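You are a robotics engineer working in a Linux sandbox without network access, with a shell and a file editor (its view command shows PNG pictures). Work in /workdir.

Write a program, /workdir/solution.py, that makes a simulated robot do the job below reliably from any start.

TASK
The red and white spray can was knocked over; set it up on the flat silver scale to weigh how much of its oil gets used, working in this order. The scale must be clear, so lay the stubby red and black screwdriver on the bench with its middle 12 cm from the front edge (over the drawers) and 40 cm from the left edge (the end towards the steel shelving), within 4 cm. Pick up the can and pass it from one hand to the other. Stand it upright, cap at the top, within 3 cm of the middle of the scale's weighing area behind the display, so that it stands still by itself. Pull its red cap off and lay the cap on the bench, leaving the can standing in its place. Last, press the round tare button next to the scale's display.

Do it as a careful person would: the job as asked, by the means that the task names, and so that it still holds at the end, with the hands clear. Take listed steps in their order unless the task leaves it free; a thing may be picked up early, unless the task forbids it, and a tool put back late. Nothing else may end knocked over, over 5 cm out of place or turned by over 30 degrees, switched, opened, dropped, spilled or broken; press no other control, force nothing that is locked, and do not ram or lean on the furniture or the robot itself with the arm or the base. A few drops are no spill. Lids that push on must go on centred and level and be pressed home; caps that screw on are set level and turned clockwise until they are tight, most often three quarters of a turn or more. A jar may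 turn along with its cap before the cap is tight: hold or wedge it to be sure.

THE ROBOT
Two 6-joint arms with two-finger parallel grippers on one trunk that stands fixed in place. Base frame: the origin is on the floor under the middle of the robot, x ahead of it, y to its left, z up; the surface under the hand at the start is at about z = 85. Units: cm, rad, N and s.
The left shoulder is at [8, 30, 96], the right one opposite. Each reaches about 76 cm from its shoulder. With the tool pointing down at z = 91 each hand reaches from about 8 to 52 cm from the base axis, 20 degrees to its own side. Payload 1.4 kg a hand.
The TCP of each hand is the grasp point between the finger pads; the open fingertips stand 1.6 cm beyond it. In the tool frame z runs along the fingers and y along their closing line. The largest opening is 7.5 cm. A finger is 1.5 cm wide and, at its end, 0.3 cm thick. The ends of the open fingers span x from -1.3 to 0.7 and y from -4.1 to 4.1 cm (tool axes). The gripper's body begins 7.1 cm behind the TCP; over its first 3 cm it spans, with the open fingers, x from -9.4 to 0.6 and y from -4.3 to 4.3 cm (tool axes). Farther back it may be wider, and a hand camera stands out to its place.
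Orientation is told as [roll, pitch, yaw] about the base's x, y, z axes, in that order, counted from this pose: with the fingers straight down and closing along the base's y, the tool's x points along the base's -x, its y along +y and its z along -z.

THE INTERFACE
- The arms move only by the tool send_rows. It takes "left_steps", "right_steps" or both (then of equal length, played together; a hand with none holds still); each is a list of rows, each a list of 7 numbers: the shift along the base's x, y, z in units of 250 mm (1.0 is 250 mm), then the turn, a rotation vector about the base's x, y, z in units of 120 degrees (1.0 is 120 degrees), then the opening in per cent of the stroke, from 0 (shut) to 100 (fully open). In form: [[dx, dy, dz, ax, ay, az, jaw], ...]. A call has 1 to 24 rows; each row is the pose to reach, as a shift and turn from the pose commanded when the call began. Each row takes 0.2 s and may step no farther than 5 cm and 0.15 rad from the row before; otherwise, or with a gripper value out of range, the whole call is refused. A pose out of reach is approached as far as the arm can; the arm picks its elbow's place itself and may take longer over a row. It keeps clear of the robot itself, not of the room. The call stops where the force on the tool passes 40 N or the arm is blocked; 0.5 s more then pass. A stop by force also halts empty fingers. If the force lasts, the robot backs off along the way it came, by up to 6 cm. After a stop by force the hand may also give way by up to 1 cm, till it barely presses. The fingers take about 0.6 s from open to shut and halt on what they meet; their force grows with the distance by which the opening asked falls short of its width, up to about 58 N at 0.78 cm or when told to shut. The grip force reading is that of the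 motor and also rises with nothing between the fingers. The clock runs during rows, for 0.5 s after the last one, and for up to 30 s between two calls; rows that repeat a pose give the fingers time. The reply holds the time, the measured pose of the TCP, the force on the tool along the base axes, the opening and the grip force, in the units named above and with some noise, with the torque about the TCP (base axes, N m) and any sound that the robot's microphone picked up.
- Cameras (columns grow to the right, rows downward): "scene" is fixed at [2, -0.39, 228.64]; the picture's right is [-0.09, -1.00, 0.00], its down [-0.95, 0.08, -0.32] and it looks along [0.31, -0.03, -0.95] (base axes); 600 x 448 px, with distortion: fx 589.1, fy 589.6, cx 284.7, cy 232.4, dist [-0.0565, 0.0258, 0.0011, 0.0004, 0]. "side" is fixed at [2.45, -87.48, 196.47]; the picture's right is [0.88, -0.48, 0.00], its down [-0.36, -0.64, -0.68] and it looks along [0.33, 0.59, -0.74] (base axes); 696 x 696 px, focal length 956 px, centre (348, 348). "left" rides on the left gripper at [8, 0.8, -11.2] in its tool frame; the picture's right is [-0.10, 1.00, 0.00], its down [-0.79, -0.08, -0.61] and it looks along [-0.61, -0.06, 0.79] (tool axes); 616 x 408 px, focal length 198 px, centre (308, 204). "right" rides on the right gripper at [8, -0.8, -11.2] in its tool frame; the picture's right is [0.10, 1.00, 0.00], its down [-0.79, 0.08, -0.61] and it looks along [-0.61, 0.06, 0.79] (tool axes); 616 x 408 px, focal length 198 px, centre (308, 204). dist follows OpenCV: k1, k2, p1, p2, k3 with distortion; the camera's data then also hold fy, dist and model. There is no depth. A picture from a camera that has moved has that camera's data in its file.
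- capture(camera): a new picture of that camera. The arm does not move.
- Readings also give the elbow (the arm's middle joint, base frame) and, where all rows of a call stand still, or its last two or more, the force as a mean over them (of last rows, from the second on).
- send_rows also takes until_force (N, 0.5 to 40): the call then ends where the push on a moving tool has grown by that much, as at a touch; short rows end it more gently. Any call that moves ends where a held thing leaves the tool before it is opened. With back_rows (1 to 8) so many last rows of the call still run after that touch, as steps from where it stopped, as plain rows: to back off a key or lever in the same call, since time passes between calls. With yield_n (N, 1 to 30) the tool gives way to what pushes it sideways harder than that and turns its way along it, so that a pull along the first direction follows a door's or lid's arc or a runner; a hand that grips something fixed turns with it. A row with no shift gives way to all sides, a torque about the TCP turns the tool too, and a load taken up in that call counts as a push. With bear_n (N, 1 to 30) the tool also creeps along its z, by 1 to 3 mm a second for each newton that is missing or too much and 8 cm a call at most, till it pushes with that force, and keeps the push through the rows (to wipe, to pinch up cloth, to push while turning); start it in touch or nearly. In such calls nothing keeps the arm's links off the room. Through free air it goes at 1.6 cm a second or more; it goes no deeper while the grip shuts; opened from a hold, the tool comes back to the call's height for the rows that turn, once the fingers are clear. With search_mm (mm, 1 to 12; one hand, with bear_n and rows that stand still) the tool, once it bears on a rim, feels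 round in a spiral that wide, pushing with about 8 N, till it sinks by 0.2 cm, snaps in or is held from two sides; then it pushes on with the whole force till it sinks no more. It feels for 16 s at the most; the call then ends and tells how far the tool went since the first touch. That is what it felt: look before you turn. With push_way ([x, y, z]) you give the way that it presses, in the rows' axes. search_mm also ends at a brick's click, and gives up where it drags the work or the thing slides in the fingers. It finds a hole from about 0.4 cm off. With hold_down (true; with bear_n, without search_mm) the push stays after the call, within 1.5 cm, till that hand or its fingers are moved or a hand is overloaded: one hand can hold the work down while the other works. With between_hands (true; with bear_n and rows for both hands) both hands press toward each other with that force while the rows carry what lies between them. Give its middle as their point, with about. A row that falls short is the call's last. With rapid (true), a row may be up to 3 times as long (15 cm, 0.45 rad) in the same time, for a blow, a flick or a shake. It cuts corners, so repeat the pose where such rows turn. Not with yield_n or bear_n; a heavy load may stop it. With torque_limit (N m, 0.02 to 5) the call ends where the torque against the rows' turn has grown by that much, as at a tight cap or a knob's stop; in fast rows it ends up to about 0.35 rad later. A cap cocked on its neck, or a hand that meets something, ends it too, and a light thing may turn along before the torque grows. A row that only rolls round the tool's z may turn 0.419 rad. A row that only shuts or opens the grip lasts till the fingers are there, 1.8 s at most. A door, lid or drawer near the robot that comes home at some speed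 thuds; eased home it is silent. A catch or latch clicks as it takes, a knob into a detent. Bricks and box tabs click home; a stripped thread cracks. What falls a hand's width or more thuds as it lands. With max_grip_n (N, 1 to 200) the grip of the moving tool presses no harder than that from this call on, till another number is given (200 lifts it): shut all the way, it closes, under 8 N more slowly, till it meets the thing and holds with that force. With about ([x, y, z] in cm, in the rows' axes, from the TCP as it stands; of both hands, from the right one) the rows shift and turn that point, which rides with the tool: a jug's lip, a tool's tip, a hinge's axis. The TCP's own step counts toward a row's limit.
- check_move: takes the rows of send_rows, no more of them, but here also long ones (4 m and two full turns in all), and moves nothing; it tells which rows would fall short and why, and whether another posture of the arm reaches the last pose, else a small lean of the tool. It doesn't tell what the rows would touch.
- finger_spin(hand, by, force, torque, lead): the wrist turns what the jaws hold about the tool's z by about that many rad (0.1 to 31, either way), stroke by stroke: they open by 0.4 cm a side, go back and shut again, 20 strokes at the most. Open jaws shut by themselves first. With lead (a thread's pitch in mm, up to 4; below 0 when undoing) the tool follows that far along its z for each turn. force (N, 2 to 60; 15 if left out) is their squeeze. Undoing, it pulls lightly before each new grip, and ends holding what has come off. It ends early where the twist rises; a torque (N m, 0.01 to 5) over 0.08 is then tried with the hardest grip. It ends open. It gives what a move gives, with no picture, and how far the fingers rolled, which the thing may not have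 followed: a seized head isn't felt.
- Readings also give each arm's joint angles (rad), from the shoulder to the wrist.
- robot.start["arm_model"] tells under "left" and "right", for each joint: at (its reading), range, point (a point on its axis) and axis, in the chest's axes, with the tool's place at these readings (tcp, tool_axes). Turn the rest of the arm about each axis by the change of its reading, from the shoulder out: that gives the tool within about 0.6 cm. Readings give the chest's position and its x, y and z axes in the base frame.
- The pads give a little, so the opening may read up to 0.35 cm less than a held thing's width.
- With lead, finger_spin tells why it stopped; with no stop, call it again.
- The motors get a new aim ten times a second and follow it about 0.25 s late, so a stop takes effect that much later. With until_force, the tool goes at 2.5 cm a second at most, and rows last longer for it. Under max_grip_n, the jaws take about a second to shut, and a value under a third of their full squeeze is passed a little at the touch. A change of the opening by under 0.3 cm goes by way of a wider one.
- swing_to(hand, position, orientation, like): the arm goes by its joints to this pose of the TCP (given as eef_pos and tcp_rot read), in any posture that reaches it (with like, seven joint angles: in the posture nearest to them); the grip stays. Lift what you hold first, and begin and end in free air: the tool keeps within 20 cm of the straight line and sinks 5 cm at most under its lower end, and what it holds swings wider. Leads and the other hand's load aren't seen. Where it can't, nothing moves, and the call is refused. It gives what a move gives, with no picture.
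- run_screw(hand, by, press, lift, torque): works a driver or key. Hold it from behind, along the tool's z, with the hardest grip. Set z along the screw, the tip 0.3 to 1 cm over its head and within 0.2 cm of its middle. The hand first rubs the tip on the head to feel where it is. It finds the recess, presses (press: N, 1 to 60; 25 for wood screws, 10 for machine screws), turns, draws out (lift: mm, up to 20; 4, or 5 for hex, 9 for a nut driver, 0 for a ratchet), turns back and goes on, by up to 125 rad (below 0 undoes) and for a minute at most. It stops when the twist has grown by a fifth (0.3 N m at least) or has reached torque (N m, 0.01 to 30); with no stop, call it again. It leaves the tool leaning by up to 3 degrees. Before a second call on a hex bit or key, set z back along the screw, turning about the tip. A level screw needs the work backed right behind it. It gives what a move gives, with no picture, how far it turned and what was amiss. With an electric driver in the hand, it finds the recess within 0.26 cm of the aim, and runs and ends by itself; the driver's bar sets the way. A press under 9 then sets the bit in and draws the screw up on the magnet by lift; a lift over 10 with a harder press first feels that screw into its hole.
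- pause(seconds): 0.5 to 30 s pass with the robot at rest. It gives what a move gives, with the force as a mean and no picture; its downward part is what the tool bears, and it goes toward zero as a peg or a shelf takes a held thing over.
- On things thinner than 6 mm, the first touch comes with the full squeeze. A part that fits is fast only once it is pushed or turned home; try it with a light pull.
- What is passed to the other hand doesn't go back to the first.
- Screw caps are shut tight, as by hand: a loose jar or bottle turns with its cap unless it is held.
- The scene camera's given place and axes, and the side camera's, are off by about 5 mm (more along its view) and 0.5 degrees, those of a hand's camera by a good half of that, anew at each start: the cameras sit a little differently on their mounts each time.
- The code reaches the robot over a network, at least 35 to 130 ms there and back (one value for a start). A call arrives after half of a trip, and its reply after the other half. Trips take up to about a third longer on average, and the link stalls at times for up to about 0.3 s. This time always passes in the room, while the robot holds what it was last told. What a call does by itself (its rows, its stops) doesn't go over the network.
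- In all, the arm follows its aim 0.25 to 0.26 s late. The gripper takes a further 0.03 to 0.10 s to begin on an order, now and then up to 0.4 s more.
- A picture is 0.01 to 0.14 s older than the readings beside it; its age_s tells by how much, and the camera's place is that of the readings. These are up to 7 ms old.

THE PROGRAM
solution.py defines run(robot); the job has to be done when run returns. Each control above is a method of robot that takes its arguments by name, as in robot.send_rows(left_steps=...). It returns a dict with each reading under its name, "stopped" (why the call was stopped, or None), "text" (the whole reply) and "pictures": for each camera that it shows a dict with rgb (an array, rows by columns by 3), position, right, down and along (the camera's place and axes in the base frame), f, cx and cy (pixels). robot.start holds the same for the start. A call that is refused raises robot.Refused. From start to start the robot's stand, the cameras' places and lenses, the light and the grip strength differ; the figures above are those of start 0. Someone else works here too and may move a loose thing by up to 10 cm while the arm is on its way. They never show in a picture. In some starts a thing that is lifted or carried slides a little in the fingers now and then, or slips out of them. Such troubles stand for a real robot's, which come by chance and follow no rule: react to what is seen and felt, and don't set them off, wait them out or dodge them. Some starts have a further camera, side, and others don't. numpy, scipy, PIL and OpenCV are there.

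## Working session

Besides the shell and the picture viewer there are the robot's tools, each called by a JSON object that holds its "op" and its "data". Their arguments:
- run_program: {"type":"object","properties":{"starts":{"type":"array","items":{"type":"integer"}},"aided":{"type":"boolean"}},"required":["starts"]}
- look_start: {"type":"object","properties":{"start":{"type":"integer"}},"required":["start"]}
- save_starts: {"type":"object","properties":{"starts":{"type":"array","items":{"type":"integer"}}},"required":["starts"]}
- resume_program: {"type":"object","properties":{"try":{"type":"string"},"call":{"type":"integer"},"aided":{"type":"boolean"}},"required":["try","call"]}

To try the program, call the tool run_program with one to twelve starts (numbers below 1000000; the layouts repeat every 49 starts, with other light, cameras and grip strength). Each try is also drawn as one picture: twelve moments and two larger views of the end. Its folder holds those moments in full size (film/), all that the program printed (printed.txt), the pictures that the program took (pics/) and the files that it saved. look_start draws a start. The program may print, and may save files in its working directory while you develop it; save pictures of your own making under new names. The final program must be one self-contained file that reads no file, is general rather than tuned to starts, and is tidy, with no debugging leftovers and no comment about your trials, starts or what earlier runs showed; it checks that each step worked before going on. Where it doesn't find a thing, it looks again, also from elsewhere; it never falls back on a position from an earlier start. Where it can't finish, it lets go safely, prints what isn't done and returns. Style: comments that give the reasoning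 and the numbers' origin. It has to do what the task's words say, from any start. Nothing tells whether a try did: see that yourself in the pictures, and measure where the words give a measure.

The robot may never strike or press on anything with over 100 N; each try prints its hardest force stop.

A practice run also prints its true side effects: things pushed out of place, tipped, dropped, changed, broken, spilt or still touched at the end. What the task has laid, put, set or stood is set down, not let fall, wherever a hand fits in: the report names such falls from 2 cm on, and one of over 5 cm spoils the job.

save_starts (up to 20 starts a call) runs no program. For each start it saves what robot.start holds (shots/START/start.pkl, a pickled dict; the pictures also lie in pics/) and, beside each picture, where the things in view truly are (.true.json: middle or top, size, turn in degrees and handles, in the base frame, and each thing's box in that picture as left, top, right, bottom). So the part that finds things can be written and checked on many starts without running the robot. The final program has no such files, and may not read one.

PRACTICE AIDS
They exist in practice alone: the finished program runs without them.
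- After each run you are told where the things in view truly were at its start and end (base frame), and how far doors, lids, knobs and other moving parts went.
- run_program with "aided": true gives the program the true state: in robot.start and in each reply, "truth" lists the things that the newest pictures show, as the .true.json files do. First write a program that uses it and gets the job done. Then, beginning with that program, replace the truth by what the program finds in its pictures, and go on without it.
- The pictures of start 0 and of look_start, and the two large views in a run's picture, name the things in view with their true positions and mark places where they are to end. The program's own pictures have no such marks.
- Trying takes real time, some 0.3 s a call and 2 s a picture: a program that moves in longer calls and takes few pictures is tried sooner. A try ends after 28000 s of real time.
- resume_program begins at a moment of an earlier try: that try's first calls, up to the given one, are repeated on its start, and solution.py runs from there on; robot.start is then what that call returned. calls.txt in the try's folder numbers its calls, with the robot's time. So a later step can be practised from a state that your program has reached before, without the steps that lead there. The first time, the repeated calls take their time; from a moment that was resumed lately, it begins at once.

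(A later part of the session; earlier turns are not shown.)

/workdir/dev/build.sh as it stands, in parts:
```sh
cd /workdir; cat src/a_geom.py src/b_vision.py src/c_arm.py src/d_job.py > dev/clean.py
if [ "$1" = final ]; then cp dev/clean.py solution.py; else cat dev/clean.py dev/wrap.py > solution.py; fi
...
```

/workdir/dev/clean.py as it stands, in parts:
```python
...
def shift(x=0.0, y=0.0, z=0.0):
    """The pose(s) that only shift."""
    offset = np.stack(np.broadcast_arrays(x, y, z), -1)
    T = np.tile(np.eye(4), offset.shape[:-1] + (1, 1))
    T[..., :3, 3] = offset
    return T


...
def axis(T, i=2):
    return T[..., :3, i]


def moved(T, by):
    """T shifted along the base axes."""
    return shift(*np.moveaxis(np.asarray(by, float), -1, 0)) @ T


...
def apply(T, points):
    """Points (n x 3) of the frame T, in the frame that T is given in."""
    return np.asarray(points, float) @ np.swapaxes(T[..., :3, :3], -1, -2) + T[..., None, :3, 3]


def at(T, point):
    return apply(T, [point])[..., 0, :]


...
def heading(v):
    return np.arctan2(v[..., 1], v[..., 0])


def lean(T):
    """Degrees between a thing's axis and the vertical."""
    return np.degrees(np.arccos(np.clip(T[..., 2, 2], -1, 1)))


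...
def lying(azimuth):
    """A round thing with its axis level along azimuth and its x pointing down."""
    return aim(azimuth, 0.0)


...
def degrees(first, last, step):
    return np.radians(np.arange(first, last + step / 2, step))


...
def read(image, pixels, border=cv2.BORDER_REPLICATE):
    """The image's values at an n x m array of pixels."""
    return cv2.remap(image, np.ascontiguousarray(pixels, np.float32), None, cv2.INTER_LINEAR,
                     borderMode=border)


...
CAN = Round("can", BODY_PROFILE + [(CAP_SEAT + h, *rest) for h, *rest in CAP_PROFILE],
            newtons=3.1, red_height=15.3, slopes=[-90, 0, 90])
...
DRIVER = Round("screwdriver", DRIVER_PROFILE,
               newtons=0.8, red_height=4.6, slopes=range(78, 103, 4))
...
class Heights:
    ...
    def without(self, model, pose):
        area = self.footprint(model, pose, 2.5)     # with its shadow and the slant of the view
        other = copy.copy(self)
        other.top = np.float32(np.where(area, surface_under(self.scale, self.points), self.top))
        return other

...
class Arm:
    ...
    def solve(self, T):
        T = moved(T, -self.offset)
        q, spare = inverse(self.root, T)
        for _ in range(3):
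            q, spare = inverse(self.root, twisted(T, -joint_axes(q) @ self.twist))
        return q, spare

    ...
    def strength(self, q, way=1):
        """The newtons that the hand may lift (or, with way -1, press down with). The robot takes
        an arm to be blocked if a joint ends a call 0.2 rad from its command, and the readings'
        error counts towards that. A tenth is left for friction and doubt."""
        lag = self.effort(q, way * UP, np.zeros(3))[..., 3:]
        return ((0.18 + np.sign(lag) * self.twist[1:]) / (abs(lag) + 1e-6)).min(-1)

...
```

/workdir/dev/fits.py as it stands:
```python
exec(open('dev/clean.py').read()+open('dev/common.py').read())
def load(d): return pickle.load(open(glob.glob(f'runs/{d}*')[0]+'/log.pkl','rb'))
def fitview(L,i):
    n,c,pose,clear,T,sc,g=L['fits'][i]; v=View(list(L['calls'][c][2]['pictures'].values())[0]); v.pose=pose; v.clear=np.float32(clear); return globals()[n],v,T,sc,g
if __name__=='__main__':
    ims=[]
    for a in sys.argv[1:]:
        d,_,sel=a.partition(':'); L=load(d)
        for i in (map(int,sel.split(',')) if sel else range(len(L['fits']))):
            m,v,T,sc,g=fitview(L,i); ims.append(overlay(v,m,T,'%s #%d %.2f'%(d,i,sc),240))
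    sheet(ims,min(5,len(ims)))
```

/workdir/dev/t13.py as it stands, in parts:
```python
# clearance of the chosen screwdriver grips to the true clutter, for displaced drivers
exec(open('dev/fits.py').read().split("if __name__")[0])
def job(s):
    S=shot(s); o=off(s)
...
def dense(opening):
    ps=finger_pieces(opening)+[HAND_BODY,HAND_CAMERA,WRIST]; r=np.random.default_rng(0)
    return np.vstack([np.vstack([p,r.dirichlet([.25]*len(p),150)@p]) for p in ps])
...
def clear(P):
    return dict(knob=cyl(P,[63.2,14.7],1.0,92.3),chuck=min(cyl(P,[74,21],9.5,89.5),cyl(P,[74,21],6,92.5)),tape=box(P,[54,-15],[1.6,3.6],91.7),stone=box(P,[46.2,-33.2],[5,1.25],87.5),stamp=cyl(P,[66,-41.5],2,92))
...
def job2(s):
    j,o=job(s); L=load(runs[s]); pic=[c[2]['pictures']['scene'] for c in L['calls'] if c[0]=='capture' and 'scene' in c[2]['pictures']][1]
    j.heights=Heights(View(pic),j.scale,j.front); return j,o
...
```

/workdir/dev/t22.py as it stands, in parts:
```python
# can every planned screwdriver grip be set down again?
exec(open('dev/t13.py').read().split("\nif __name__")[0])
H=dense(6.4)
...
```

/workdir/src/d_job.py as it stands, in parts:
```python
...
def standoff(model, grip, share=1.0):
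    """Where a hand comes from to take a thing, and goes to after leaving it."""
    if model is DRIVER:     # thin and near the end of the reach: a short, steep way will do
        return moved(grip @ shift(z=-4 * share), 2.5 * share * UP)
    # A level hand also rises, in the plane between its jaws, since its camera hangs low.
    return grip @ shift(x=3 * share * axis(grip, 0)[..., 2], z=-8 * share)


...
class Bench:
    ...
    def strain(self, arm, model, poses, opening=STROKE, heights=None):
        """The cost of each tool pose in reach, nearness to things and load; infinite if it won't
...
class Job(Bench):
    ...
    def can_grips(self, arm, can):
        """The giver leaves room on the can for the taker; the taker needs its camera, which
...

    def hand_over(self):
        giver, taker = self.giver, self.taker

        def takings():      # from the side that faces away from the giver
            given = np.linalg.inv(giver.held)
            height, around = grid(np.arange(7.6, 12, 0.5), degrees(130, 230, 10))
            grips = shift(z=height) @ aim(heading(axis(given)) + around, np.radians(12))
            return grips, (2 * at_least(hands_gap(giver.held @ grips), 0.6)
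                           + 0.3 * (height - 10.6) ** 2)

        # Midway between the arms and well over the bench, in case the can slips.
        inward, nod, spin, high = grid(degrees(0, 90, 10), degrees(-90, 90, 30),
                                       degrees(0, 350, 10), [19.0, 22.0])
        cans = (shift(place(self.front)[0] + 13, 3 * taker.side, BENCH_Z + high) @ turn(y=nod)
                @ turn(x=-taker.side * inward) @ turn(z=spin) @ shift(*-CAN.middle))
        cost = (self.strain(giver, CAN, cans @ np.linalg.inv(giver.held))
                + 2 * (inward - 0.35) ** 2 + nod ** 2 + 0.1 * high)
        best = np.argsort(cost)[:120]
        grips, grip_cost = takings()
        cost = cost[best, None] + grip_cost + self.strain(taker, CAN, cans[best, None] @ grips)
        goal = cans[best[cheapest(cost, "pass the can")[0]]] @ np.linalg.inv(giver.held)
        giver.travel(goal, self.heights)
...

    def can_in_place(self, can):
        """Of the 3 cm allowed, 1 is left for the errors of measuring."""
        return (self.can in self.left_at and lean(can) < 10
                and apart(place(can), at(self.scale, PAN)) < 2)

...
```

{"op": "run_program", "data": {"starts": [4,9,201,202,203,204,205,206,207,212], "aided": true}}

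```text
start 4: the program ran to its end; ended at 372 s after 192 calls; force stops 0; side effects: none; picture: runs/028_start4/film.png
truly, at the start (base frame, cm): stubby screwdriver middle [57.8, -5.0, 88.4], turned -90.0 degrees; loading bench top [63.5, -7.5, 85.0], turned -90.0 degrees; penetrating oil can middle [59.4, -37.6, 88.3], turned -150.0 degrees; parts scale pan top [59.8, -5.0, 86.8], turned -90.0 degrees; parts scale tare button middle [49.4, -10.5, 86.9], slid to -0.0 (shut 0.0, open 0.2); oilstone middle [46.2, -38.2, 86.2], turned -1.0 degrees; sponge middle [55.0, 35.0, 86.6]; tape measure middle [54.0, -20.0, 88.3], turned -90.0 degrees; clamp drawer middle [50.1, -36.0, 72.1], slid to 0.0 (shut 0.0, open 38.0); tool drawer middle [50.1, 21.0, 72.1], slid to 0.0 (shut 0.0, open 38.0); job card middle [65.5, -31.0, 85.1], turned -86.0 degrees; lid middle [62.9, -43.9, 88.3], turned -150.0 degrees; aluminium offcut middle [66.0, 43.9, 85.8], turned -90.0 degrees; inspection stamp middle [66.0, -46.5, 88.5], turned -148.0 degrees; scrap tin middle [66.0, 46.0, 88.0], turned -90.0 degrees; chuck lever middle [63.9, 10.1, 89.6], turned to 90.3 degrees (shut 0.0, open 100.0)
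truly, at the end (base frame, cm): stubby screwdriver middle [44.8, 15.0, 86.6], turned -69.0 degrees; loading bench top [63.5, -7.5, 85.0], turned -90.0 degrees; penetrating oil can middle [59.6, -5.2, 94.9], turned 28.0 degrees; parts scale pan top [59.8, -5.0, 86.8], turned -90.0 degrees; parts scale tare button middle [49.4, -10.5, 86.9], slid to -0.0 (shut 0.0, open 0.2); oilstone middle [46.2, -38.2, 86.2], turned -1.0 degrees; lid middle [48.4, -47.9, 87.3], turned -32.0 degrees; sponge middle [55.0, 35.0, 86.6]; tape measure middle [54.0, -20.0, 88.3], turned -90.0 degrees; clamp drawer middle [50.1, -36.0, 72.1], slid to 0.0 (shut 0.0, open 38.0); inspection stamp middle [66.0, -46.5, 88.5], turned -148.0 degrees; scrap tin middle [66.0, 46.0, 88.0], turned -90.0 degrees; aluminium offcut middle [66.0, 43.9, 85.8], turned -90.0 degrees; ink pad middle [62.5, -56.0, 85.6], turned -93.0 degrees; job card middle [65.5, -31.0, 85.1], turned -86.0 degrees
truly, parts that move: parts scale tare button slides from 0 (shut) to 2 (open) mm: -0 at the start, -0 to 2 on the way, -0 at the end; clamp drawer slides from 0 (shut) to 380 (open) mm: 0 at the start, 0 to 0 on the way, 0 at the end; tool drawer slides from 0 (shut) to 380 (open) mm: 0 at the start, 0 to 0 on the way, 0 at the end; chuck lever turns from 0 (shut) to 100 (open) degrees: 90.3 at the start, 90.3 to 90.3 on the way, 90.3 at the end; right chuck jaw slides from 0 (shut) to 10 (open) mm: 7.9 at the start, 7.9 to 7.9 on the way, 7.9 at the end; left chuck jaw slides from 0 (shut) to 10 (open) mm: 7.9 at the start, 7.9 to 7.9 on the way, 7.9 at the end; rear chuck jaw slides from 0 (shut) to 10 (open) mm: 7.9 at the start, 7.9 to 7.9 on the way, 7.9 at the end
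fault rcap1
While pulling the cap off: the cap slipped out of the right hand.
While laying the cap on the bench: the cap has fallen back onto the can.
The job is done.

start 9: the program ran to its end; ended at 491 s after 213 calls; force stops 0; side effects: lubricant can on the floor; lubricant can/cap on the floor; lubricant can/cap was dropped, not set down; picture: runs/028_start9/film.png
truly, at the start (base frame, cm): stubby screwdriver middle [57.8, -5.0, 88.4], turned -90.0 degrees; loading bench top [63.5, -7.5, 85.0], turned -90.0 degrees; penetrating oil can middle [59.4, -37.6, 88.3], turned -150.0 degrees; parts scale pan top [59.8, -5.0, 86.8], turned -90.0 degrees; parts scale tare button middle [49.4, -10.5, 86.9], slid to -0.0 (shut 0.0, open 0.2); oilstone middle [46.2, -38.2, 86.2], turned -1.0 degrees; sponge middle [55.0, 35.0, 86.6]; tape measure middle [54.0, -20.0, 88.3], turned -90.0 degrees; clamp drawer middle [50.1, -36.0, 72.1], slid to 0.0 (shut 0.0, open 38.0); tool drawer middle [50.1, 21.0, 72.1], slid to 0.0 (shut 0.0, open 38.0); job card middle [65.5, -31.0, 85.1], turned -86.0 degrees; lid middle [62.9, -43.9, 88.3], turned -150.0 degrees; aluminium offcut middle [64.2, 47.0, 86.1], turned -90.0 degrees; scrap tin middle [66.0, 46.0, 88.0], turned -90.0 degrees; parts scale middle [58.0, -5.0, 85.9], turned -90.0 degrees; inspection stamp middle [66.0, -46.5, 88.5], turned -148.0 degrees
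truly, at the end (base frame, cm): stubby screwdriver middle [44.4, 15.3, 86.6], turned 1.0 degrees; loading bench top [63.5, -7.5, 85.0], turned -90.0 degrees; penetrating oil can middle [17.5, 54.3, 3.3], turned -4.0 degrees; parts scale pan top [59.8, -5.0, 86.8], turned -90.0 degrees; parts scale tare button middle [49.4, -10.5, 86.9], slid to -0.0 (shut 0.0, open 0.2); oilstone middle [46.2, -38.2, 86.2], turned -1.0 degrees; sponge middle [55.0, 35.0, 86.6]; tape measure middle [54.0, -20.0, 88.3], turned -90.0 degrees; clamp drawer middle [50.1, -36.0, 72.1], slid to 0.0 (shut 0.0, open 38.0); aluminium offcut middle [64.2, 47.0, 86.1], turned -90.0 degrees; inspection stamp middle [66.0, -46.5, 88.5], turned -148.0 degrees; scrap tin middle [66.0, 46.0, 88.0], turned -90.0 degrees; ink pad middle [62.5, -56.0, 85.6], turned -93.0 degrees; job card middle [65.5, -31.0, 85.1], turned -86.0 degrees; aluminium offcut middle [67.8, 47.1, 85.9], turned -90.0 degrees; tool drawer middle [50.1, 21.0, 72.1], slid to 0.0 (shut 0.0, open 38.0)
truly, parts that move: parts scale tare button slides from 0 (shut) to 2 (open) mm: -0 at the start, -0 to -0 on the way, -0 at the end; clamp drawer slides from 0 (shut) to 380 (open) mm: 0 at the start, 0 to 0 on the way, 0 at the end; tool drawer slides from 0 (shut) to 380 (open) mm: 0 at the start, 0 to 0 on the way, 0 at the end; chuck lever turns from 0 (shut) to 100 (open) degrees: 90.3 at the start, 90.3 to 90.3 on the way, 90.3 at the end; right chuck jaw slides from 0 (shut) to 10 (open) mm: 7.9 at the start, 7.9 to 7.9 on the way, 7.9 at the end; left chuck jaw slides from 0 (shut) to 10 (open) mm: 7.9 at the start, 7.9 to 7.9 on the way, 7.9 at the end; rear chuck jaw slides from 0 (shut) to 10 (open) mm: 7.9 at the start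, 7.9 to 7.9 on the way, 7.9 at the end
fault lcan1
While passing the can and standing it on the scale: the can slipped out of the left hand.
While passing the can and standing it on the scale: the can is not where it was.
While passing the can and standing it on the scale: the can is not where it was.
While passing the can and standing it on the scale: the can is not where it was.
While passing the can and standing it on the scale: the can is not where it was.
While passing the can and standing it on the scale: the can is not where it was.
While passing the can and standing it on the scale: the can is not where it was.
While passing the can and standing it on the scale: the can is not where it was.
While passing the can and standing it on the scale: the can is not where it was.
While passing the can and standing it on the scale: the can is not where it was.
While passing the can and standing it on the scale: the can is not where it was.
While passing the can and standing it on the scale: the can is not where it was.
Not done: passing the can and standing it on the scale; pulling the cap off; laying the cap on the bench; checking that the screwdriver is still in its place; checking that the can is still in its place; pressing the tare button.

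start 201: the program ran to its end; ended at 273 s after 141 calls; force stops 0; side effects: none; picture: runs/028_start201/film.png
truly, at the start (base frame, cm): stubby screwdriver middle [57.8, 0.0, 88.4], turned -90.0 degrees; loading bench top [63.5, -2.5, 85.0], turned -90.0 degrees; penetrating oil can middle [59.4, -32.6, 88.3], turned -150.0 degrees; parts scale pan top [59.8, 0.0, 86.8], turned -90.0 degrees; parts scale tare button middle [49.4, -5.5, 86.9], slid to -0.0 (shut 0.0, open 0.2); oilstone middle [46.2, -33.2, 86.2], turned -1.0 degrees; sponge middle [55.0, 40.0, 86.6]; tool drawer middle [50.1, 26.0, 72.1], slid to 0.0 (shut 0.0, open 38.0); clamp drawer middle [50.1, -31.0, 72.1], slid to 0.0 (shut 0.0, open 38.0); tape measure middle [54.0, -15.0, 88.3], turned -90.0 degrees; chuck lever middle [63.9, 15.1, 89.6], turned to 90.3 degrees (shut 0.0, open 100.0); left chuck jaw middle [71.8, 24.8, 91.1], slid to 0.79 (shut 0.0, open 1.0); aluminium offcut middle [64.2, 52.0, 86.1], turned -90.0 degrees; lid middle [62.9, -38.9, 88.3], turned -150.0 degrees; scrap tin middle [66.0, 51.0, 88.0], turned -90.0 degrees; right chuck jaw middle [71.8, 17.2, 91.1], slid to 0.79 (shut 0.0, open 1.0)
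truly, at the end (base frame, cm): stubby screwdriver middle [44.2, 20.2, 86.6], turned 19.0 degrees; loading bench top [63.5, -2.5, 85.0], turned -90.0 degrees; penetrating oil can middle [59.4, -0.2, 94.9], turned 33.0 degrees; parts scale pan top [59.8, 0.0, 86.8], turned -90.0 degrees; parts scale tare button middle [49.4, -5.5, 86.9], slid to -0.0 (shut 0.0, open 0.2); oilstone middle [46.2, -33.2, 86.2], turned -1.0 degrees; lid middle [46.2, -23.0, 87.3], turned -63.0 degrees; sponge middle [55.0, 40.0, 86.6]; tape measure middle [54.0, -15.0, 88.3], turned -90.0 degrees; ink pad middle [62.5, -51.0, 85.6], turned -93.0 degrees; inspection stamp middle [66.0, -41.5, 88.5], turned -148.0 degrees; clamp drawer middle [50.1, -31.0, 72.1], slid to 0.0 (shut 0.0, open 38.0); aluminium offcut middle [64.2, 52.0, 86.1], turned -90.0 degrees; tool drawer middle [50.1, 26.0, 72.1], slid to 0.0 (shut 0.0, open 38.0); scrap tin middle [66.0, 51.0, 88.0], turned -90.0 degrees; job card middle [65.5, -26.0, 85.1], turned -86.0 degrees
truly, parts that move: parts scale tare button slides from 0 (shut) to 2 (open) mm: -0 at the start, -0 to 2 on the way, -0 at the end; tool drawer slides from 0 (shut) to 380 (open) mm: 0 at the start, 0 to 0 on the way, 0 at the end; clamp drawer slides from 0 (shut) to 380 (open) mm: 0 at the start, 0 to 0 on the way, 0 at the end; chuck lever turns from 0 (shut) to 100 (open) degrees: 90.3 at the start, 90.3 to 90.3 on the way, 90.3 at the end; left chuck jaw slides from 0 (shut) to 10 (open) mm: 7.9 at the start, 7.9 to 7.9 on the way, 7.9 at the end; right chuck jaw slides from 0 (shut) to 10 (open) mm: 7.9 at the start, 7.9 to 7.9 on the way, 7.9 at the end; rear chuck jaw slides from 0 (shut) to 10 (open) mm: 7.9 at the start, 7.9 to 7.9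 on the way, 7.9 at the end
fault None
The job is done.

start 202: the program ran to its end; ended at 266 s after 138 calls; force stops 0; side effects: none; picture: runs/028_start202/film.png
truly, at the start (base frame, cm): stubby screwdriver middle [62.8, -5.0, 88.4], turned -90.0 degrees; loading bench top [68.5, -7.5, 85.0], turned -90.0 degrees; penetrating oil can middle [64.4, -37.6, 88.3], turned -150.0 degrees; parts scale pan top [64.8, -5.0, 86.8], turned -90.0 degrees; parts scale tare button middle [54.4, -10.5, 86.9], slid to -0.0 (shut 0.0, open 0.2); oilstone middle [51.2, -38.2, 86.2], turned -1.0 degrees; sponge middle [60.0, 35.0, 86.6]; tape measure middle [59.0, -20.0, 88.3], turned -90.0 degrees; clamp drawer middle [55.1, -36.0, 72.1], slid to 0.0 (shut 0.0, open 38.0); tool drawer middle [55.1, 21.0, 72.1], slid to 0.0 (shut 0.0, open 38.0); job card middle [70.5, -31.0, 85.1], turned -86.0 degrees; lid middle [67.9, -43.9, 88.3], turned -150.0 degrees; parts scale middle [63.0, -5.0, 85.9], turned -90.0 degrees; aluminium offcut middle [69.2, 47.0, 86.1], turned -90.0 degrees; scrap tin middle [71.0, 46.0, 88.0], turned -90.0 degrees; chuck lever middle [68.9, 10.1, 89.6], turned to 90.3 degrees (shut 0.0, open 100.0)
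truly, at the end (base frame, cm): stubby screwdriver middle [49.2, 15.7, 86.6], turned -69.0 degrees; loading bench top [68.5, -7.5, 85.0], turned -90.0 degrees; penetrating oil can middle [64.9, -5.1, 94.9], turned 46.0 degrees; parts scale pan top [64.8, -5.0, 86.8], turned -90.0 degrees; parts scale tare button middle [54.4, -10.5, 86.9], slid to -0.0 (shut 0.0, open 0.2); oilstone middle [51.2, -38.2, 86.2], turned -1.0 degrees; lid middle [52.1, -49.7, 87.3], turned -2.0 degrees; sponge middle [60.0, 35.0, 86.6]; tape measure middle [59.0, -20.0, 88.3], turned -90.0 degrees; clamp drawer middle [55.1, -36.0, 72.1], slid to 0.0 (shut 0.0, open 38.0); aluminium offcut middle [69.2, 47.0, 86.1], turned -90.0 degrees; inspection stamp middle [71.0, -46.5, 88.5], turned -148.0 degrees; ink pad middle [67.5, -56.0, 85.6], turned -93.0 degrees; scrap tin middle [71.0, 46.0, 88.0], turned -90.0 degrees; job card middle [70.5, -31.0, 85.1], turned -86.0 degrees; tool drawer middle [55.1, 21.0, 72.1], slid to 0.0 (shut 0.0, open 38.0)
truly, parts that move: parts scale tare button slides from 0 (shut) to 2 (open) mm: -0 at the start, -0 to 2 on the way, -0 at the end; clamp drawer slides from 0 (shut) to 380 (open) mm: 0 at the start, 0 to 0 on the way, 0 at the end; tool drawer slides from 0 (shut) to 380 (open) mm: 0 at the start, 0 to 0 on the way, 0 at the end; chuck lever turns from 0 (shut) to 100 (open) degrees: 90.3 at the start, 90.3 to 90.3 on the way, 90.3 at the end; right chuck jaw slides from 0 (shut) to 10 (open) mm: 7.9 at the start, 7.9 to 7.9 on the way, 7.9 at the end; left chuck jaw slides from 0 (shut) to 10 (open) mm: 7.9 at the start, 7.9 to 7.9 on the way, 7.9 at the end; rear chuck jaw slides from 0 (shut) to 10 (open) mm: 7.9 at the start, 7.9 to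 7.9 on the way, 7.9 at the end
fault None
The job is done.

start 203: the program ran to its end; ended at 302 s after 157 calls; force stops 0; side effects: none; picture: runs/028_start203/film.png
truly, at the start (base frame, cm): stubby screwdriver middle [57.8, -10.0, 88.4], turned -90.0 degrees; loading bench top [63.5, -12.5, 85.0], turned -90.0 degrees; penetrating oil can middle [59.4, -42.6, 88.3], turned -150.0 degrees; parts scale pan top [59.8, -10.0, 86.8], turned -90.0 degrees; parts scale tare button middle [49.4, -15.5, 86.9], slid to -0.0 (shut 0.0, open 0.2); oilstone middle [46.2, -43.2, 86.2], turned -1.0 degrees; tape measure middle [54.0, -25.0, 88.3], turned -90.0 degrees; sponge middle [55.0, 30.0, 86.6]; clamp drawer middle [50.1, -41.0, 72.1], slid to 0.0 (shut 0.0, open 38.0); tool drawer middle [50.1, 16.0, 72.1], slid to 0.0 (shut 0.0, open 38.0); job card middle [65.5, -36.0, 85.1], turned -86.0 degrees; parts scale middle [58.0, -10.0, 85.9], turned -90.0 degrees; aluminium offcut middle [64.2, 42.0, 86.1], turned -90.0 degrees; scrap tin middle [66.0, 41.0, 88.0], turned -90.0 degrees; lid middle [62.9, -48.9, 88.3], turned -150.0 degrees; aluminium offcut middle [67.8, 42.1, 85.9], turned -90.0 degrees
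truly, at the end (base frame, cm): stubby screwdriver middle [44.1, 9.9, 86.6], turned -66.0 degrees; loading bench top [63.5, -12.5, 85.0], turned -90.0 degrees; penetrating oil can middle [59.8, -10.1, 94.9], turned 47.0 degrees; parts scale pan top [59.8, -10.0, 86.8], turned -90.0 degrees; parts scale tare button middle [49.4, -15.5, 86.9], slid to -0.0 (shut 0.0, open 0.2); oilstone middle [46.2, -43.2, 86.2], turned -1.0 degrees; lid middle [49.1, -54.5, 87.3], turned -3.0 degrees; tape measure middle [54.0, -25.0, 88.3], turned -90.0 degrees; sponge middle [55.0, 30.0, 86.6]; clamp drawer middle [50.1, -41.0, 72.1], slid to 0.0 (shut 0.0, open 38.0); aluminium offcut middle [64.2, 42.0, 86.1], turned -90.0 degrees; job card middle [65.5, -36.0, 85.1], turned -86.0 degrees; scrap tin middle [66.0, 41.0, 88.0], turned -90.0 degrees; inspection stamp middle [66.0, -51.5, 88.5], turned -148.0 degrees; aluminium offcut middle [67.8, 42.1, 85.9], turned -90.0 degrees; ink pad middle [62.5, -61.0, 85.6], turned -93.0 degrees
truly, parts that move: parts scale tare button slides from 0 (shut) to 2 (open) mm: -0 at the start, -0 to 2 on the way, -0 at the end; clamp drawer slides from 0 (shut) to 380 (open) mm: 0 at the start, 0 to 0 on the way, 0 at the end; tool drawer slides from 0 (shut) to 380 (open) mm: 0 at the start, 0 to 0 on the way, 0 at the end; chuck lever turns from 0 (shut) to 100 (open) degrees: 90.3 at the start, 90.3 to 90.3 on the way, 90.3 at the end; right chuck jaw slides from 0 (shut) to 10 (open) mm: 7.9 at the start, 7.9 to 7.9 on the way, 7.9 at the end; left chuck jaw slides from 0 (shut) to 10 (open) mm: 7.9 at the start, 7.9 to 7.9 on the way, 7.9 at the end; rear chuck jaw slides from 0 (shut) to 10 (open) mm: 7.9 at the start, 7.9 to 7.9 on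 the way, 7.9 at the end
fault None
While laying the screwdriver in its place: the left hand stopped: stopped in row 9 (left hand): the held thing left the tool; the commanded pose is now the measured one.
The job is done.

start 204: the program ran to its end; ended at 350 s after 186 calls; force stops 0; side effects: none; picture: runs/028_start204/film.png
truly, at the start (base frame, cm): stubby screwdriver middle [52.8, -5.0, 88.4], turned -90.0 degrees; loading bench top [58.5, -7.5, 85.0], turned -90.0 degrees; penetrating oil can middle [54.4, -37.6, 88.3], turned -150.0 degrees; parts scale pan top [54.8, -5.0, 86.8], turned -90.0 degrees; parts scale tare button middle [44.4, -10.5, 86.9], slid to -0.0 (shut 0.0, open 0.2); oilstone middle [41.2, -38.2, 86.2], turned -1.0 degrees; sponge middle [50.0, 35.0, 86.6]; tape measure middle [49.0, -20.0, 88.3], turned -90.0 degrees; clamp drawer middle [45.1, -36.0, 72.1], slid to 0.0 (shut 0.0, open 38.0); tool drawer middle [45.1, 21.0, 72.1], slid to 0.0 (shut 0.0, open 38.0); job card middle [60.5, -31.0, 85.1], turned -86.0 degrees; lid middle [57.9, -43.9, 88.3], turned -150.0 degrees; aluminium offcut middle [59.2, 47.0, 86.1], turned -90.0 degrees; scrap tin middle [61.0, 46.0, 88.0], turned -90.0 degrees; inspection stamp middle [61.0, -46.5, 88.5], turned -148.0 degrees; chuck lever middle [58.9, 10.1, 89.6], turned to 90.3 degrees (shut 0.0, open 100.0)
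truly, at the end (base frame, cm): stubby screwdriver middle [39.0, 15.2, 86.6], turned 16.0 degrees; loading bench top [58.5, -7.5, 85.0], turned -90.0 degrees; penetrating oil can middle [55.1, -5.3, 94.9], turned 61.0 degrees; parts scale pan top [54.8, -5.0, 86.8], turned -90.0 degrees; parts scale tare button middle [44.4, -10.5, 86.9], slid to -0.0 (shut 0.0, open 0.2); oilstone middle [41.2, -38.2, 86.2], turned -1.0 degrees; lid middle [37.3, -22.8, 87.3], turned -33.0 degrees; sponge middle [50.0, 35.0, 86.6]; tape measure middle [49.0, -20.0, 88.3], turned -90.0 degrees; aluminium offcut middle [59.2, 47.0, 86.1], turned -90.0 degrees; inspection stamp middle [61.0, -46.5, 88.5], turned -148.0 degrees; scrap tin middle [61.0, 46.0, 88.0], turned -90.0 degrees; clamp drawer middle [45.1, -36.0, 72.1], slid to 0.0 (shut 0.0, open 38.0); ink pad middle [57.5, -56.0, 85.6], turned -93.0 degrees; job card middle [60.5, -31.0, 85.1], turned -86.0 degrees; aluminium offcut middle [62.8, 47.1, 85.9], turned -90.0 degrees
truly, parts that move: parts scale tare button slides from 0 (shut) to 2 (open) mm: -0 at the start, -0 to 2 on the way, -0 at the end; clamp drawer slides from 0 (shut) to 380 (open) mm: 0 at the start, 0 to 0 on the way, 0 at the end; tool drawer slides from 0 (shut) to 380 (open) mm: 0 at the start, 0 to 0 on the way, 0 at the end; chuck lever turns from 0 (shut) to 100 (open) degrees: 90.3 at the start, 90.3 to 90.3 on the way, 90.3 at the end; right chuck jaw slides from 0 (shut) to 10 (open) mm: 7.9 at the start, 7.9 to 7.9 on the way, 7.9 at the end; left chuck jaw slides from 0 (shut) to 10 (open) mm: 7.9 at the start, 7.9 to 7.9 on the way, 7.9 at the end; rear chuck jaw slides from 0 (shut) to 10 (open) mm: 7.9 at the start, 7.9 to 7.9 on the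 way, 7.9 at the end
fault None
While pulling the cap off: the cap doesn't come off.
The job is done.

start 205: the program ran to its end; ended at 271 s after 143 calls; force stops 0; side effects: none; picture: runs/028_start205/film.png
truly, at the start (base frame, cm): stubby screwdriver middle [57.8, -5.0, 88.4], turned -90.0 degrees; loading bench top [63.5, -7.5, 85.0], turned -90.0 degrees; penetrating oil can middle [59.4, -37.6, 88.3], turned -150.0 degrees; parts scale pan top [59.8, -5.0, 86.8], turned -90.0 degrees; parts scale tare button middle [49.4, -10.5, 86.9], slid to -0.0 (shut 0.0, open 0.2); oilstone middle [46.2, -38.2, 86.2], turned -1.0 degrees; sponge middle [55.0, 35.0, 86.6]; tape measure middle [54.0, -20.0, 88.3], turned -90.0 degrees; clamp drawer middle [50.1, -36.0, 72.1], slid to 0.0 (shut 0.0, open 38.0); tool drawer middle [50.1, 21.0, 72.1], slid to 0.0 (shut 0.0, open 38.0); job card middle [65.5, -31.0, 85.1], turned -86.0 degrees; lid middle [62.9, -43.9, 88.3], turned -150.0 degrees; aluminium offcut middle [64.2, 47.0, 86.1], turned -90.0 degrees; inspection stamp middle [66.0, -46.5, 88.5], turned -148.0 degrees; scrap tin middle [66.0, 46.0, 88.0], turned -90.0 degrees; chuck lever middle [63.9, 10.1, 89.6], turned to 90.3 degrees (shut 0.0, open 100.0)
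truly, at the end (base frame, cm): stubby screwdriver middle [44.4, 14.6, 86.6], turned 5.0 degrees; loading bench top [63.5, -7.5, 85.0], turned -90.0 degrees; penetrating oil can middle [59.5, -4.8, 94.9], turned 44.0 degrees; parts scale pan top [59.8, -5.0, 86.8], turned -90.0 degrees; parts scale tare button middle [49.4, -10.5, 86.9], slid to -0.0 (shut 0.0, open 0.2); oilstone middle [46.2, -38.2, 86.2], turned -1.0 degrees; lid middle [48.5, -49.6, 87.3], turned -2.0 degrees; sponge middle [55.0, 35.0, 86.6]; tape measure middle [54.0, -20.0, 88.3], turned -90.0 degrees; clamp drawer middle [50.1, -36.0, 72.1], slid to 0.0 (shut 0.0, open 38.0); aluminium offcut middle [64.2, 47.0, 86.1], turned -90.0 degrees; inspection stamp middle [66.0, -46.5, 88.5], turned -148.0 degrees; scrap tin middle [66.0, 46.0, 88.0], turned -90.0 degrees; ink pad middle [62.5, -56.0, 85.6], turned -93.0 degrees; job card middle [65.5, -31.0, 85.1], turned -86.0 degrees; aluminium offcut middle [67.8, 47.1, 85.9], turned -90.0 degrees
truly, parts that move: parts scale tare button slides from 0 (shut) to 2 (open) mm: -0 at the start, -0 to 2 on the way, -0 at the end; clamp drawer slides from 0 (shut) to 380 (open) mm: 0 at the start, 0 to 0 on the way, 0 at the end; tool drawer slides from 0 (shut) to 380 (open) mm: 0 at the start, 0 to 0 on the way, 0 at the end; chuck lever turns from 0 (shut) to 100 (open) degrees: 90.3 at the start, 90.3 to 90.3 on the way, 90.3 at the end; right chuck jaw slides from 0 (shut) to 10 (open) mm: 7.9 at the start, 7.9 to 7.9 on the way, 7.9 at the end; left chuck jaw slides from 0 (shut) to 10 (open) mm: 7.9 at the start, 7.9 to 7.9 on the way, 7.9 at the end; rear chuck jaw slides from 0 (shut) to 10 (open) mm: 7.9 at the start, 7.9 to 7.9 on the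 way, 7.9 at the end
fault None
The job is done.

start 206: the program ran to its end; ended at 356 s after 192 calls; force stops 0; side effects: none; picture: runs/028_start206/film.png
truly, at the start (base frame, cm): stubby screwdriver middle [57.8, 0.0, 88.4], turned -90.0 degrees; loading bench top [63.5, -2.5, 85.0], turned -90.0 degrees; penetrating oil can middle [59.4, -32.6, 88.3], turned -150.0 degrees; parts scale pan top [59.8, 0.0, 86.8], turned -90.0 degrees; parts scale tare button middle [49.4, -5.5, 86.9], slid to -0.0 (shut 0.0, open 0.2); oilstone middle [46.2, -33.2, 86.2], turned -1.0 degrees; sponge middle [55.0, 40.0, 86.6]; tool drawer middle [50.1, 26.0, 72.1], slid to 0.0 (shut 0.0, open 38.0); clamp drawer middle [50.1, -31.0, 72.1], slid to 0.0 (shut 0.0, open 38.0); tape measure middle [54.0, -15.0, 88.3], turned -90.0 degrees; chuck lever middle [63.9, 15.1, 89.6], turned to 90.3 degrees (shut 0.0, open 100.0); left chuck jaw middle [71.8, 24.8, 91.1], slid to 0.79 (shut 0.0, open 1.0); aluminium offcut middle [64.2, 52.0, 86.1], turned -90.0 degrees; scrap tin middle [66.0, 51.0, 88.0], turned -90.0 degrees; lid middle [62.9, -38.9, 88.3], turned -150.0 degrees; right chuck jaw middle [71.8, 17.2, 91.1], slid to 0.79 (shut 0.0, open 1.0)
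truly, at the end (base frame, cm): stubby screwdriver middle [44.1, 20.3, 86.6], turned -57.0 degrees; loading bench top [63.5, -2.5, 85.0], turned -90.0 degrees; penetrating oil can middle [59.6, -0.4, 94.9], turned 61.0 degrees; parts scale pan top [59.8, 0.0, 86.8], turned -90.0 degrees; parts scale tare button middle [49.4, -5.5, 86.9], slid to -0.0 (shut 0.0, open 0.2); oilstone middle [46.2, -33.2, 86.2], turned -1.0 degrees; lid middle [50.0, -42.1, 87.3], turned 32.0 degrees; sponge middle [55.0, 40.0, 86.6]; tape measure middle [54.0, -15.0, 88.3], turned -90.0 degrees; ink pad middle [62.5, -51.0, 85.6], turned -93.0 degrees; inspection stamp middle [66.0, -41.5, 88.5], turned -148.0 degrees; clamp drawer middle [50.1, -31.0, 72.1], slid to 0.0 (shut 0.0, open 38.0); aluminium offcut middle [64.2, 52.0, 86.1], turned -90.0 degrees; tool drawer middle [50.1, 26.0, 72.1], slid to 0.0 (shut 0.0, open 38.0); scrap tin middle [66.0, 51.0, 88.0], turned -90.0 degrees; job card middle [65.5, -26.0, 85.1], turned -86.0 degrees
truly, parts that move: parts scale tare button slides from 0 (shut) to 2 (open) mm: -0 at the start, -0 to 2 on the way, -0 at the end; tool drawer slides from 0 (shut) to 380 (open) mm: 0 at the start, 0 to 0 on the way, 0 at the end; clamp drawer slides from 0 (shut) to 380 (open) mm: 0 at the start, 0 to 0 on the way, 0 at the end; chuck lever turns from 0 (shut) to 100 (open) degrees: 90.3 at the start, 90.3 to 90.3 on the way, 90.3 at the end; left chuck jaw slides from 0 (shut) to 10 (open) mm: 7.9 at the start, 7.9 to 7.9 on the way, 7.9 at the end; right chuck jaw slides from 0 (shut) to 10 (open) mm: 7.9 at the start, 7.9 to 7.9 on the way, 7.9 at the end; rear chuck jaw slides from 0 (shut) to 10 (open) mm: 7.9 at the start, 7.9 to 7.9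 on the way, 7.9 at the end
fault None
While pulling the cap off: the right hand stopped: stopped in row 5 (right hand): the arm was blocked; the commanded pose is now the measured one.
The job is done.

start 207: the program ran to its end; ended at 284 s after 152 calls; force stops 0; side effects: none; picture: runs/028_start207/film.png
truly, at the start (base frame, cm): stubby screwdriver middle [62.8, -5.0, 88.4], turned -90.0 degrees; loading bench top [68.5, -7.5, 85.0], turned -90.0 degrees; penetrating oil can middle [64.4, -37.6, 88.3], turned -150.0 degrees; parts scale pan top [64.8, -5.0, 86.8], turned -90.0 degrees; parts scale tare button middle [54.4, -10.5, 86.9], slid to -0.0 (shut 0.0, open 0.2); oilstone middle [51.2, -38.2, 86.2], turned -1.0 degrees; sponge middle [60.0, 35.0, 86.6]; tape measure middle [59.0, -20.0, 88.3], turned -90.0 degrees; clamp drawer middle [55.1, -36.0, 72.1], slid to 0.0 (shut 0.0, open 38.0); tool drawer middle [55.1, 21.0, 72.1], slid to 0.0 (shut 0.0, open 38.0); job card middle [70.5, -31.0, 85.1], turned -86.0 degrees; lid middle [67.9, -43.9, 88.3], turned -150.0 degrees; aluminium offcut middle [69.2, 47.0, 86.1], turned -90.0 degrees; aluminium offcut middle [71.0, 43.9, 85.8], turned -90.0 degrees; parts scale middle [63.0, -5.0, 85.9], turned -90.0 degrees; scrap tin middle [71.0, 46.0, 88.0], turned -90.0 degrees
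truly, at the end (base frame, cm): stubby screwdriver middle [48.8, 15.5, 86.6], turned 0.0 degrees; loading bench top [68.5, -7.5, 85.0], turned -90.0 degrees; penetrating oil can middle [64.4, -5.0, 94.9], turned 40.0 degrees; parts scale pan top [64.8, -5.0, 86.8], turned -90.0 degrees; parts scale tare button middle [54.4, -10.5, 86.9], slid to -0.0 (shut 0.0, open 0.2); oilstone middle [51.2, -38.2, 86.2], turned -1.0 degrees; lid middle [54.0, -58.6, 87.3], turned -68.0 degrees; sponge middle [60.0, 35.0, 86.6]; tape measure middle [59.0, -20.0, 88.3], turned -90.0 degrees; clamp drawer middle [55.1, -36.0, 72.1], slid to 0.0 (shut 0.0, open 38.0); aluminium offcut middle [69.2, 47.0, 86.1], turned -90.0 degrees; inspection stamp middle [71.0, -46.5, 88.5], turned -148.0 degrees; scrap tin middle [71.0, 46.0, 88.0], turned -90.0 degrees; ink pad middle [67.5, -56.0, 85.6], turned -93.0 degrees; aluminium offcut middle [71.0, 43.9, 85.8], turned -90.0 degrees; tool drawer middle [55.1, 21.0, 72.1], slid to 0.0 (shut 0.0, open 38.0)
truly, parts that move: parts scale tare button slides from 0 (shut) to 2 (open) mm: -0 at the start, -0 to 2 on the way, -0 at the end; clamp drawer slides from 0 (shut) to 380 (open) mm: 0 at the start, 0 to 0 on the way, 0 at the end; tool drawer slides from 0 (shut) to 380 (open) mm: 0 at the start, 0 to 0 on the way, 0 at the end; chuck lever turns from 0 (shut) to 100 (open) degrees: 90.3 at the start, 90.3 to 90.3 on the way, 90.3 at the end; right chuck jaw slides from 0 (shut) to 10 (open) mm: 7.9 at the start, 7.9 to 7.9 on the way, 7.9 at the end; left chuck jaw slides from 0 (shut) to 10 (open) mm: 7.9 at the start, 7.9 to 7.9 on the way, 7.9 at the end; rear chuck jaw slides from 0 (shut) to 10 (open) mm: 7.9 at the start, 7.9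 to 7.9 on the way, 7.9 at the end
fault None
The job is done.

start 212: the program ran to its end; ended at 265 s after 140 calls; force stops 0; side effects: none; picture: runs/028_start212/film.png
truly, at the start (base frame, cm): stubby screwdriver middle [62.8, -5.0, 88.4], turned -90.0 degrees; loading bench top [68.5, -7.5, 85.0], turned -90.0 degrees; penetrating oil can middle [64.4, -37.6, 88.3], turned -150.0 degrees; parts scale pan top [64.8, -5.0, 86.8], turned -90.0 degrees; parts scale tare button middle [54.4, -10.5, 86.9], slid to -0.0 (shut 0.0, open 0.2); oilstone middle [51.2, -38.2, 86.2], turned -1.0 degrees; sponge middle [60.0, 35.0, 86.6]; tape measure middle [59.0, -20.0, 88.3], turned -90.0 degrees; clamp drawer middle [55.1, -36.0, 72.1], slid to 0.0 (shut 0.0, open 38.0); tool drawer middle [55.1, 21.0, 72.1], slid to 0.0 (shut 0.0, open 38.0); job card middle [70.5, -31.0, 85.1], turned -86.0 degrees; lid middle [67.9, -43.9, 88.3], turned -150.0 degrees; aluminium offcut middle [69.2, 47.0, 86.1], turned -90.0 degrees; aluminium offcut middle [71.0, 43.9, 85.8], turned -90.0 degrees; parts scale middle [63.0, -5.0, 85.9], turned -90.0 degrees; scrap tin middle [71.0, 46.0, 88.0], turned -90.0 degrees
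truly, at the end (base frame, cm): stubby screwdriver middle [49.4, 15.3, 86.6], turned -72.0 degrees; loading bench top [68.5, -7.5, 85.0], turned -90.0 degrees; penetrating oil can middle [65.3, -5.2, 94.9], turned 39.0 degrees; parts scale pan top [64.8, -5.0, 86.8], turned -90.0 degrees; parts scale tare button middle [54.4, -10.5, 86.9], slid to -0.0 (shut 0.0, open 0.2); oilstone middle [51.2, -38.2, 86.2], turned -1.0 degrees; lid middle [52.9, -49.4, 87.3], turned -11.0 degrees; sponge middle [60.0, 35.0, 86.6]; tape measure middle [59.0, -20.0, 88.3], turned -90.0 degrees; clamp drawer middle [55.1, -36.0, 72.1], slid to 0.0 (shut 0.0, open 38.0); aluminium offcut middle [69.2, 47.0, 86.1], turned -90.0 degrees; inspection stamp middle [71.0, -46.5, 88.5], turned -148.0 degrees; ink pad middle [67.5, -56.0, 85.6], turned -93.0 degrees; scrap tin middle [71.0, 46.0, 88.0], turned -90.0 degrees; aluminium offcut middle [71.0, 43.9, 85.8], turned -90.0 degrees; job card middle [70.5, -31.0, 85.1], turned -86.0 degrees
truly, parts that move: parts scale tare button slides from 0 (shut) to 2 (open) mm: -0 at the start, -0 to 2 on the way, -0 at the end; clamp drawer slides from 0 (shut) to 380 (open) mm: 0 at the start, 0 to 0 on the way, 0 at the end; tool drawer slides from 0 (shut) to 380 (open) mm: 0 at the start, 0 to 0 on the way, 0 at the end; chuck lever turns from 0 (shut) to 100 (open) degrees: 90.3 at the start, 90.3 to 90.3 on the way, 90.3 at the end; right chuck jaw slides from 0 (shut) to 10 (open) mm: 7.9 at the start, 7.9 to 7.9 on the way, 7.9 at the end; left chuck jaw slides from 0 (shut) to 10 (open) mm: 7.9 at the start, 7.9 to 7.9 on the way, 7.9 at the end; rear chuck jaw slides from 0 (shut) to 10 (open) mm: 7.9 at the start, 7.9 to 7.9 on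 the way, 7.9 at the end
fault None
The job is done.
```

```bash
cd /workdir && for s in 204 206; do sed -n '/===== pull_cap/,/===== lay_cap/p' runs/028_start$s/trace.txt | grep "r push\|jaws 0.0\|pop\|TROUB" | cut -c1-125; tail -1 runs/028_start$s/trace.txt | sed 's/.*twists//'; done; for d in runs/021_start{19,10,1,3} runs/028_start{4,201,202,203,205,207,212}; do echo ${d#runs/} $(sed -n '/===== pull_cap/,/===== lay_cap/p' $d/trace.txt | grep -B1 -A2 "pop" | grep "push" | awk '{print $2,$4}' | head -2) $(tail -1 $d/trace.txt | sed 's/.*twists//; s/array//g'); done
```

```text
 94  l jaws 0.0 6.52 52.8 [54.6 -4.2 95.5] az-75 p5
102  r jaws 0.0 6.43 53.2 [ 54.9  -5.2 103.1] az50 p30
106  r push 4 [4.] at [ 54.93  -5.48 103.26] p30.0 F [-7.0, -0.3, -8.3] w 6.41
108  r push 5 [-4.] at [ 54.74  -5.24 103.33] p30.0 F [5.3, 1.7, -3.5] w 6.41
110  r push 6 [6.] at [ 55.05  -5.54 103.35] p30.1 F [-6.0, -1.0, -11.3] w 6.39
112  r push 7 [-6.] at [ 54.74  -5.06 103.39] p29.9 F [5.5, 1.8, -3.9] w 6.39
114  r push 8 [8.] at [ 55.15  -5.65 103.41] p30.0 F [-11.7, -2.8, -13.4] w 6.39
116  r push 8 [-10.] at [ 54.62  -5.05 103.38] p30.1 F [-0.7, -0.8, -8.3] w 6.41
118  r push 8 [12.] at [ 55.38  -5.57 103.5 ] p30.1 F [1.7, 0.7, -7.9] w 6.41
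119  TEXT ['heard: pop']
119  r push 0 [] at [ 55.2   -5.32 103.41] p29.5 F [2.1, -0.5, -0.1] w 6.41
120  TROUBLE the cap doesn't come off
141  l jaws 0.0 6.46 53.1 [55.  -4.3 95.6] az-75 p5
149  r jaws 0.0 6.43 53.3 [ 55.1  -5.4 103. ] az49 p30
153  r push 4 [4.] at [ 55.66  -4.71 105.83] p25.5 F [-2.0, 0.6, -3.0] w 6.43
 [array([-0.96,  1.28, -2.75,  1.53]), array([-0.07, -0.67,  1.45,  0.62])]
 98  l jaws 0.0 6.48 49.6 [59.8  0.6 95.5] az-70 p5
106  r jaws 0.0 6.42 49.3 [ 60.1  -0.5 102.6] az54 p15
110  r push 4 [4.] at [ 60.11  -0.92 102.8 ] p15.8 F [-12.9, -4.5, -6.3] w 6.42
112  r push 5 [-4.] at [ 59.94  -0.61 102.81] p15.3 F [4.6, -1.3, -1.5] w 6.42
114  r push 6 [6.] at [ 60.31  -0.88 102.88] p15.5 F [-7.2, -1.2, -7.6] w 6.42
116  r push 7 [-6.] at [ 59.93  -0.51 102.85] p15.1 F [-3.3, -2.9, -4.6] w 6.42
118  r push 8 [8.] at [ 60.29  -1.1  102.95] p15.3 F [-7.5, -1.6, -9.9] w 6.42
120  TROUBLE the right hand stopped: stopped in row 5 (right hand): the arm was blocked; the commanded pose is now the measur
140  l jaws 0.0 6.53 50.0 [59.6  0.6 95.3] az-70 p5
149  r jaws 0.0 6.47 50.3 [ 59.8  -0.3 102.7] az55 p15
153  r push 4 [4.] at [ 59.96  -0.61 102.82] p14.9 F [-7.9, -2.2, -7.4] w 6.47
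155  r push 5 [-4.] at [ 59.76  -0.45 102.83] p14.5 F [5.5, 0.5, -3.2] w 6.49
157  TEXT ['heard: pop', 'stops so far: 1']
157  r push 6 [6.] at [ 60.27   0.56 108.73] p6.8 F [3.5, 2.1, 0.4] w 6.49
 [array([0.89, 4.91, 0.21, 0.94]), array([ 0.37, -4.82, -0.79,  1.24])]
021_start19 l -5 r 4 [([-0.34, 8.04, 1.17, -0.78]), ([-0.01, 0.69, 1.52, -2.88])]
021_start10 l -5 r 4 [([0.99, 5.25, 0.19, 0.99]), ([ 0.29, -5.06, -0.66, 1.24])]
021_start1 l -5 r 4 [([ 0.25, 3.49, -1.28, 1.86]), ([-0.09, 2.9 , -0.37, 1.31])]
021_start3 l -5 r 4 [([ 0.12, 3.42, 0.31, -1.31]), ([-0.91, 1.67, -2.53, 1.2 ])]
028_start4 l -5 r 4 [([0. , 3.61, 0.49, 3.53]), ([-1.17, 2.33, -0.71, -4.95])]
028_start201 l -5 r 4 [([ 0.4 , 1.18, -1.28, 1.97]), ([ 0.04, 0.8 , -1.02, 2.64])]
028_start202 l -5 r 4 [([-0.32, 1.56, 0.29, 1.72]), ([-0.42, 2.54, 0.95, 3.07])]
028_start203 l -5 r 4 [([-0.23, -1.07, 1.38, -1.22]), ([-0.76, 1.6 , 0.8 , 0.15])]
028_start205 l -5 r 4 [([-0.48, -1.6 , 0.03, 0.1 ]), ([-0.66, -0.04, 0.07, 0.52])]
028_start207 l -7 r 6 [([ 0.09, 4.36, -0.97, 3.61]), ([-0.15, 1.07, -1.48, -0.59])]
028_start212 l -5 r 4 [([-0.07, 3.28, 0.24, -0.88]), ([-0.82, 1.28, 0.1 , -1.46])]
```

```bash
cd /workdir && cat > dev/t23.py <<'E'
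src=open('dev/t13.py').read().split("\nif __name__")[0]; exec(src)
import inspect,textwrap,re
code=open('src/d_job.py').read(); code=textwrap.dedent(code[code.index('    def hand_over'):code.index('    def can_in_place')])
class Stop(Exception): pass
def rep(arm,G,o):
    P=np.vstack([apply(standoff(CAN,G,t),dense(7.5)) for t in (0,.3,.6,1)])-o; k=min(clear(P).items(),key=lambda x:x[1])
    q,sp=arm.solve(G); return '%s az%.0f p%.0f sp%.1f st%.0f %s %.0f'%(arm.name[0],np.degrees(heading(axis(G))),lean(G)-90,sp,arm.strength(q),*k)
for s in range(5):
  j,o=job2(s); can=moved(lying(np.radians(-60))@shift(z=-8.1),o+[59.4,-32.6,88.3]); j.heights=j.heights.without(CAN,can).without(DRIVER,moved(lying(-np.pi/2)@shift(z=-4.75),o+[57.8,0,88.5]))
  g,c=j.can_grips(j.giver,can); c=c+j.strain(j.giver,CAN,can@g)+20*axis(can@g,1)[:,2]**2; j.giver.held=np.linalg.inv(g[c.argmin()])
  for depth in (13,19,25):
    exec(code.replace('[0] + 13','[0] + %d'%depth)); st={}
    j.giver.travel=lambda G,h: st.update(G=G); j.giver.settle=lambda G:0; j.giver.check_load=lambda:0; j.giver.pose=lambda: st['G']
    def ci(arm,m,t,g,sp): print(s,depth,'can z%.0f tilt %.0f az %.0f'%(at(t,CAN.middle)[2],lean(t),np.degrees(heading(axis(t)))),rep(j.giver,st['G'],o),'|',rep(arm,t@g,o)); raise Stop
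    j.close_in=ci
    try: hand_over(j)
    except Stop: pass
    except NoWay: print(s,depth,'no way')
E
python dev/t23.py; grep -n "" runs/028_start206/calls.txt | sed -n 106,111p; grep "relax" runs/028_start206/trace.txt | head -6 | tail -3
```

```text
0 13 can z104 tilt 36 az 36 r az67 p5 sp8.0 st10 tape 10 | l az-66 p7 sp6.7 st11 knob 17
0 19 can z104 tilt 36 az 36 r az67 p5 sp7.6 st10 tape 8 | l az-66 p7 sp6.4 st12 knob 13
0 25 can z104 tilt 41 az 49 r az62 p15 sp8.5 st10 tape 4 | l az-68 p-7 sp5.3 st13 knob 9
1 13 can z104 tilt 36 az 36 r az69 p-1 sp6.1 st10 tape 11 | l az-62 p9 sp7.4 st11 knob 17
1 19 can z104 tilt 36 az 36 r az69 p-1 sp6.6 st11 tape 8 | l az-62 p9 sp7.1 st11 knob 12
1 25 can z104 tilt 41 az 49 r az66 p10 sp6.5 st11 tape 5 | l az-64 p-4 sp5.6 st12 knob 8
2 13 can z104 tilt 36 az 36 r az67 p5 sp8.0 st10 tape 14 | l az-66 p7 sp6.7 st11 knob 16
2 19 can z104 tilt 20 az 90 r az76 p-6 sp4.3 st11 tape 4 | l az-56 p-5 sp6.8 st9 knob 14
2 25 can z104 tilt 36 az 36 r az67 p5 sp7.1 st10 knob 7 | l az-66 p7 sp6.1 st12 knob 11
3 13 can z104 tilt 20 az 90 r az70 p9 sp7.8 st9 tape 9 | l az-61 p-5 sp5.9 st9 knob 18
3 19 can z104 tilt 20 az 90 r az70 p9 sp7.7 st10 tape 4 | l az-61 p-5 sp6.0 st9 knob 14
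3 25 can z104 tilt 20 az 90 r az70 p9 sp7.1 st10 tape 3 | l az-61 p-5 sp6.5 st10 knob 10
4 13 can z104 tilt 36 az 36 r az67 p5 sp8.0 st10 tape 12 | l az-66 p7 sp6.7 st11 knob 16
4 19 can z104 tilt 36 az 36 r az67 p5 sp7.6 st10 tape 10 | l az-66 p7 sp6.4 st12 knob 12
4 25 can z104 tilt 36 az 36 r az67 p5 sp7.1 st10 tape 5 | l az-66 p7 sp6.1 st12 knob 10
106:106 199.7 s send_rows
107:107 200.7 s send_rows
108:108 201.7 s send_rows
109:109 203.0 s send_rows
110:110 204.2 s send_rows
111:111 205.2 s send_rows
107  l relax [59.9  0.6 95.5] az-70 p5
108  r relax [ 60.1  -0.6 102.6] az54 p15
121  l relax [59.5  0.9 95.5] az-72 p5
```

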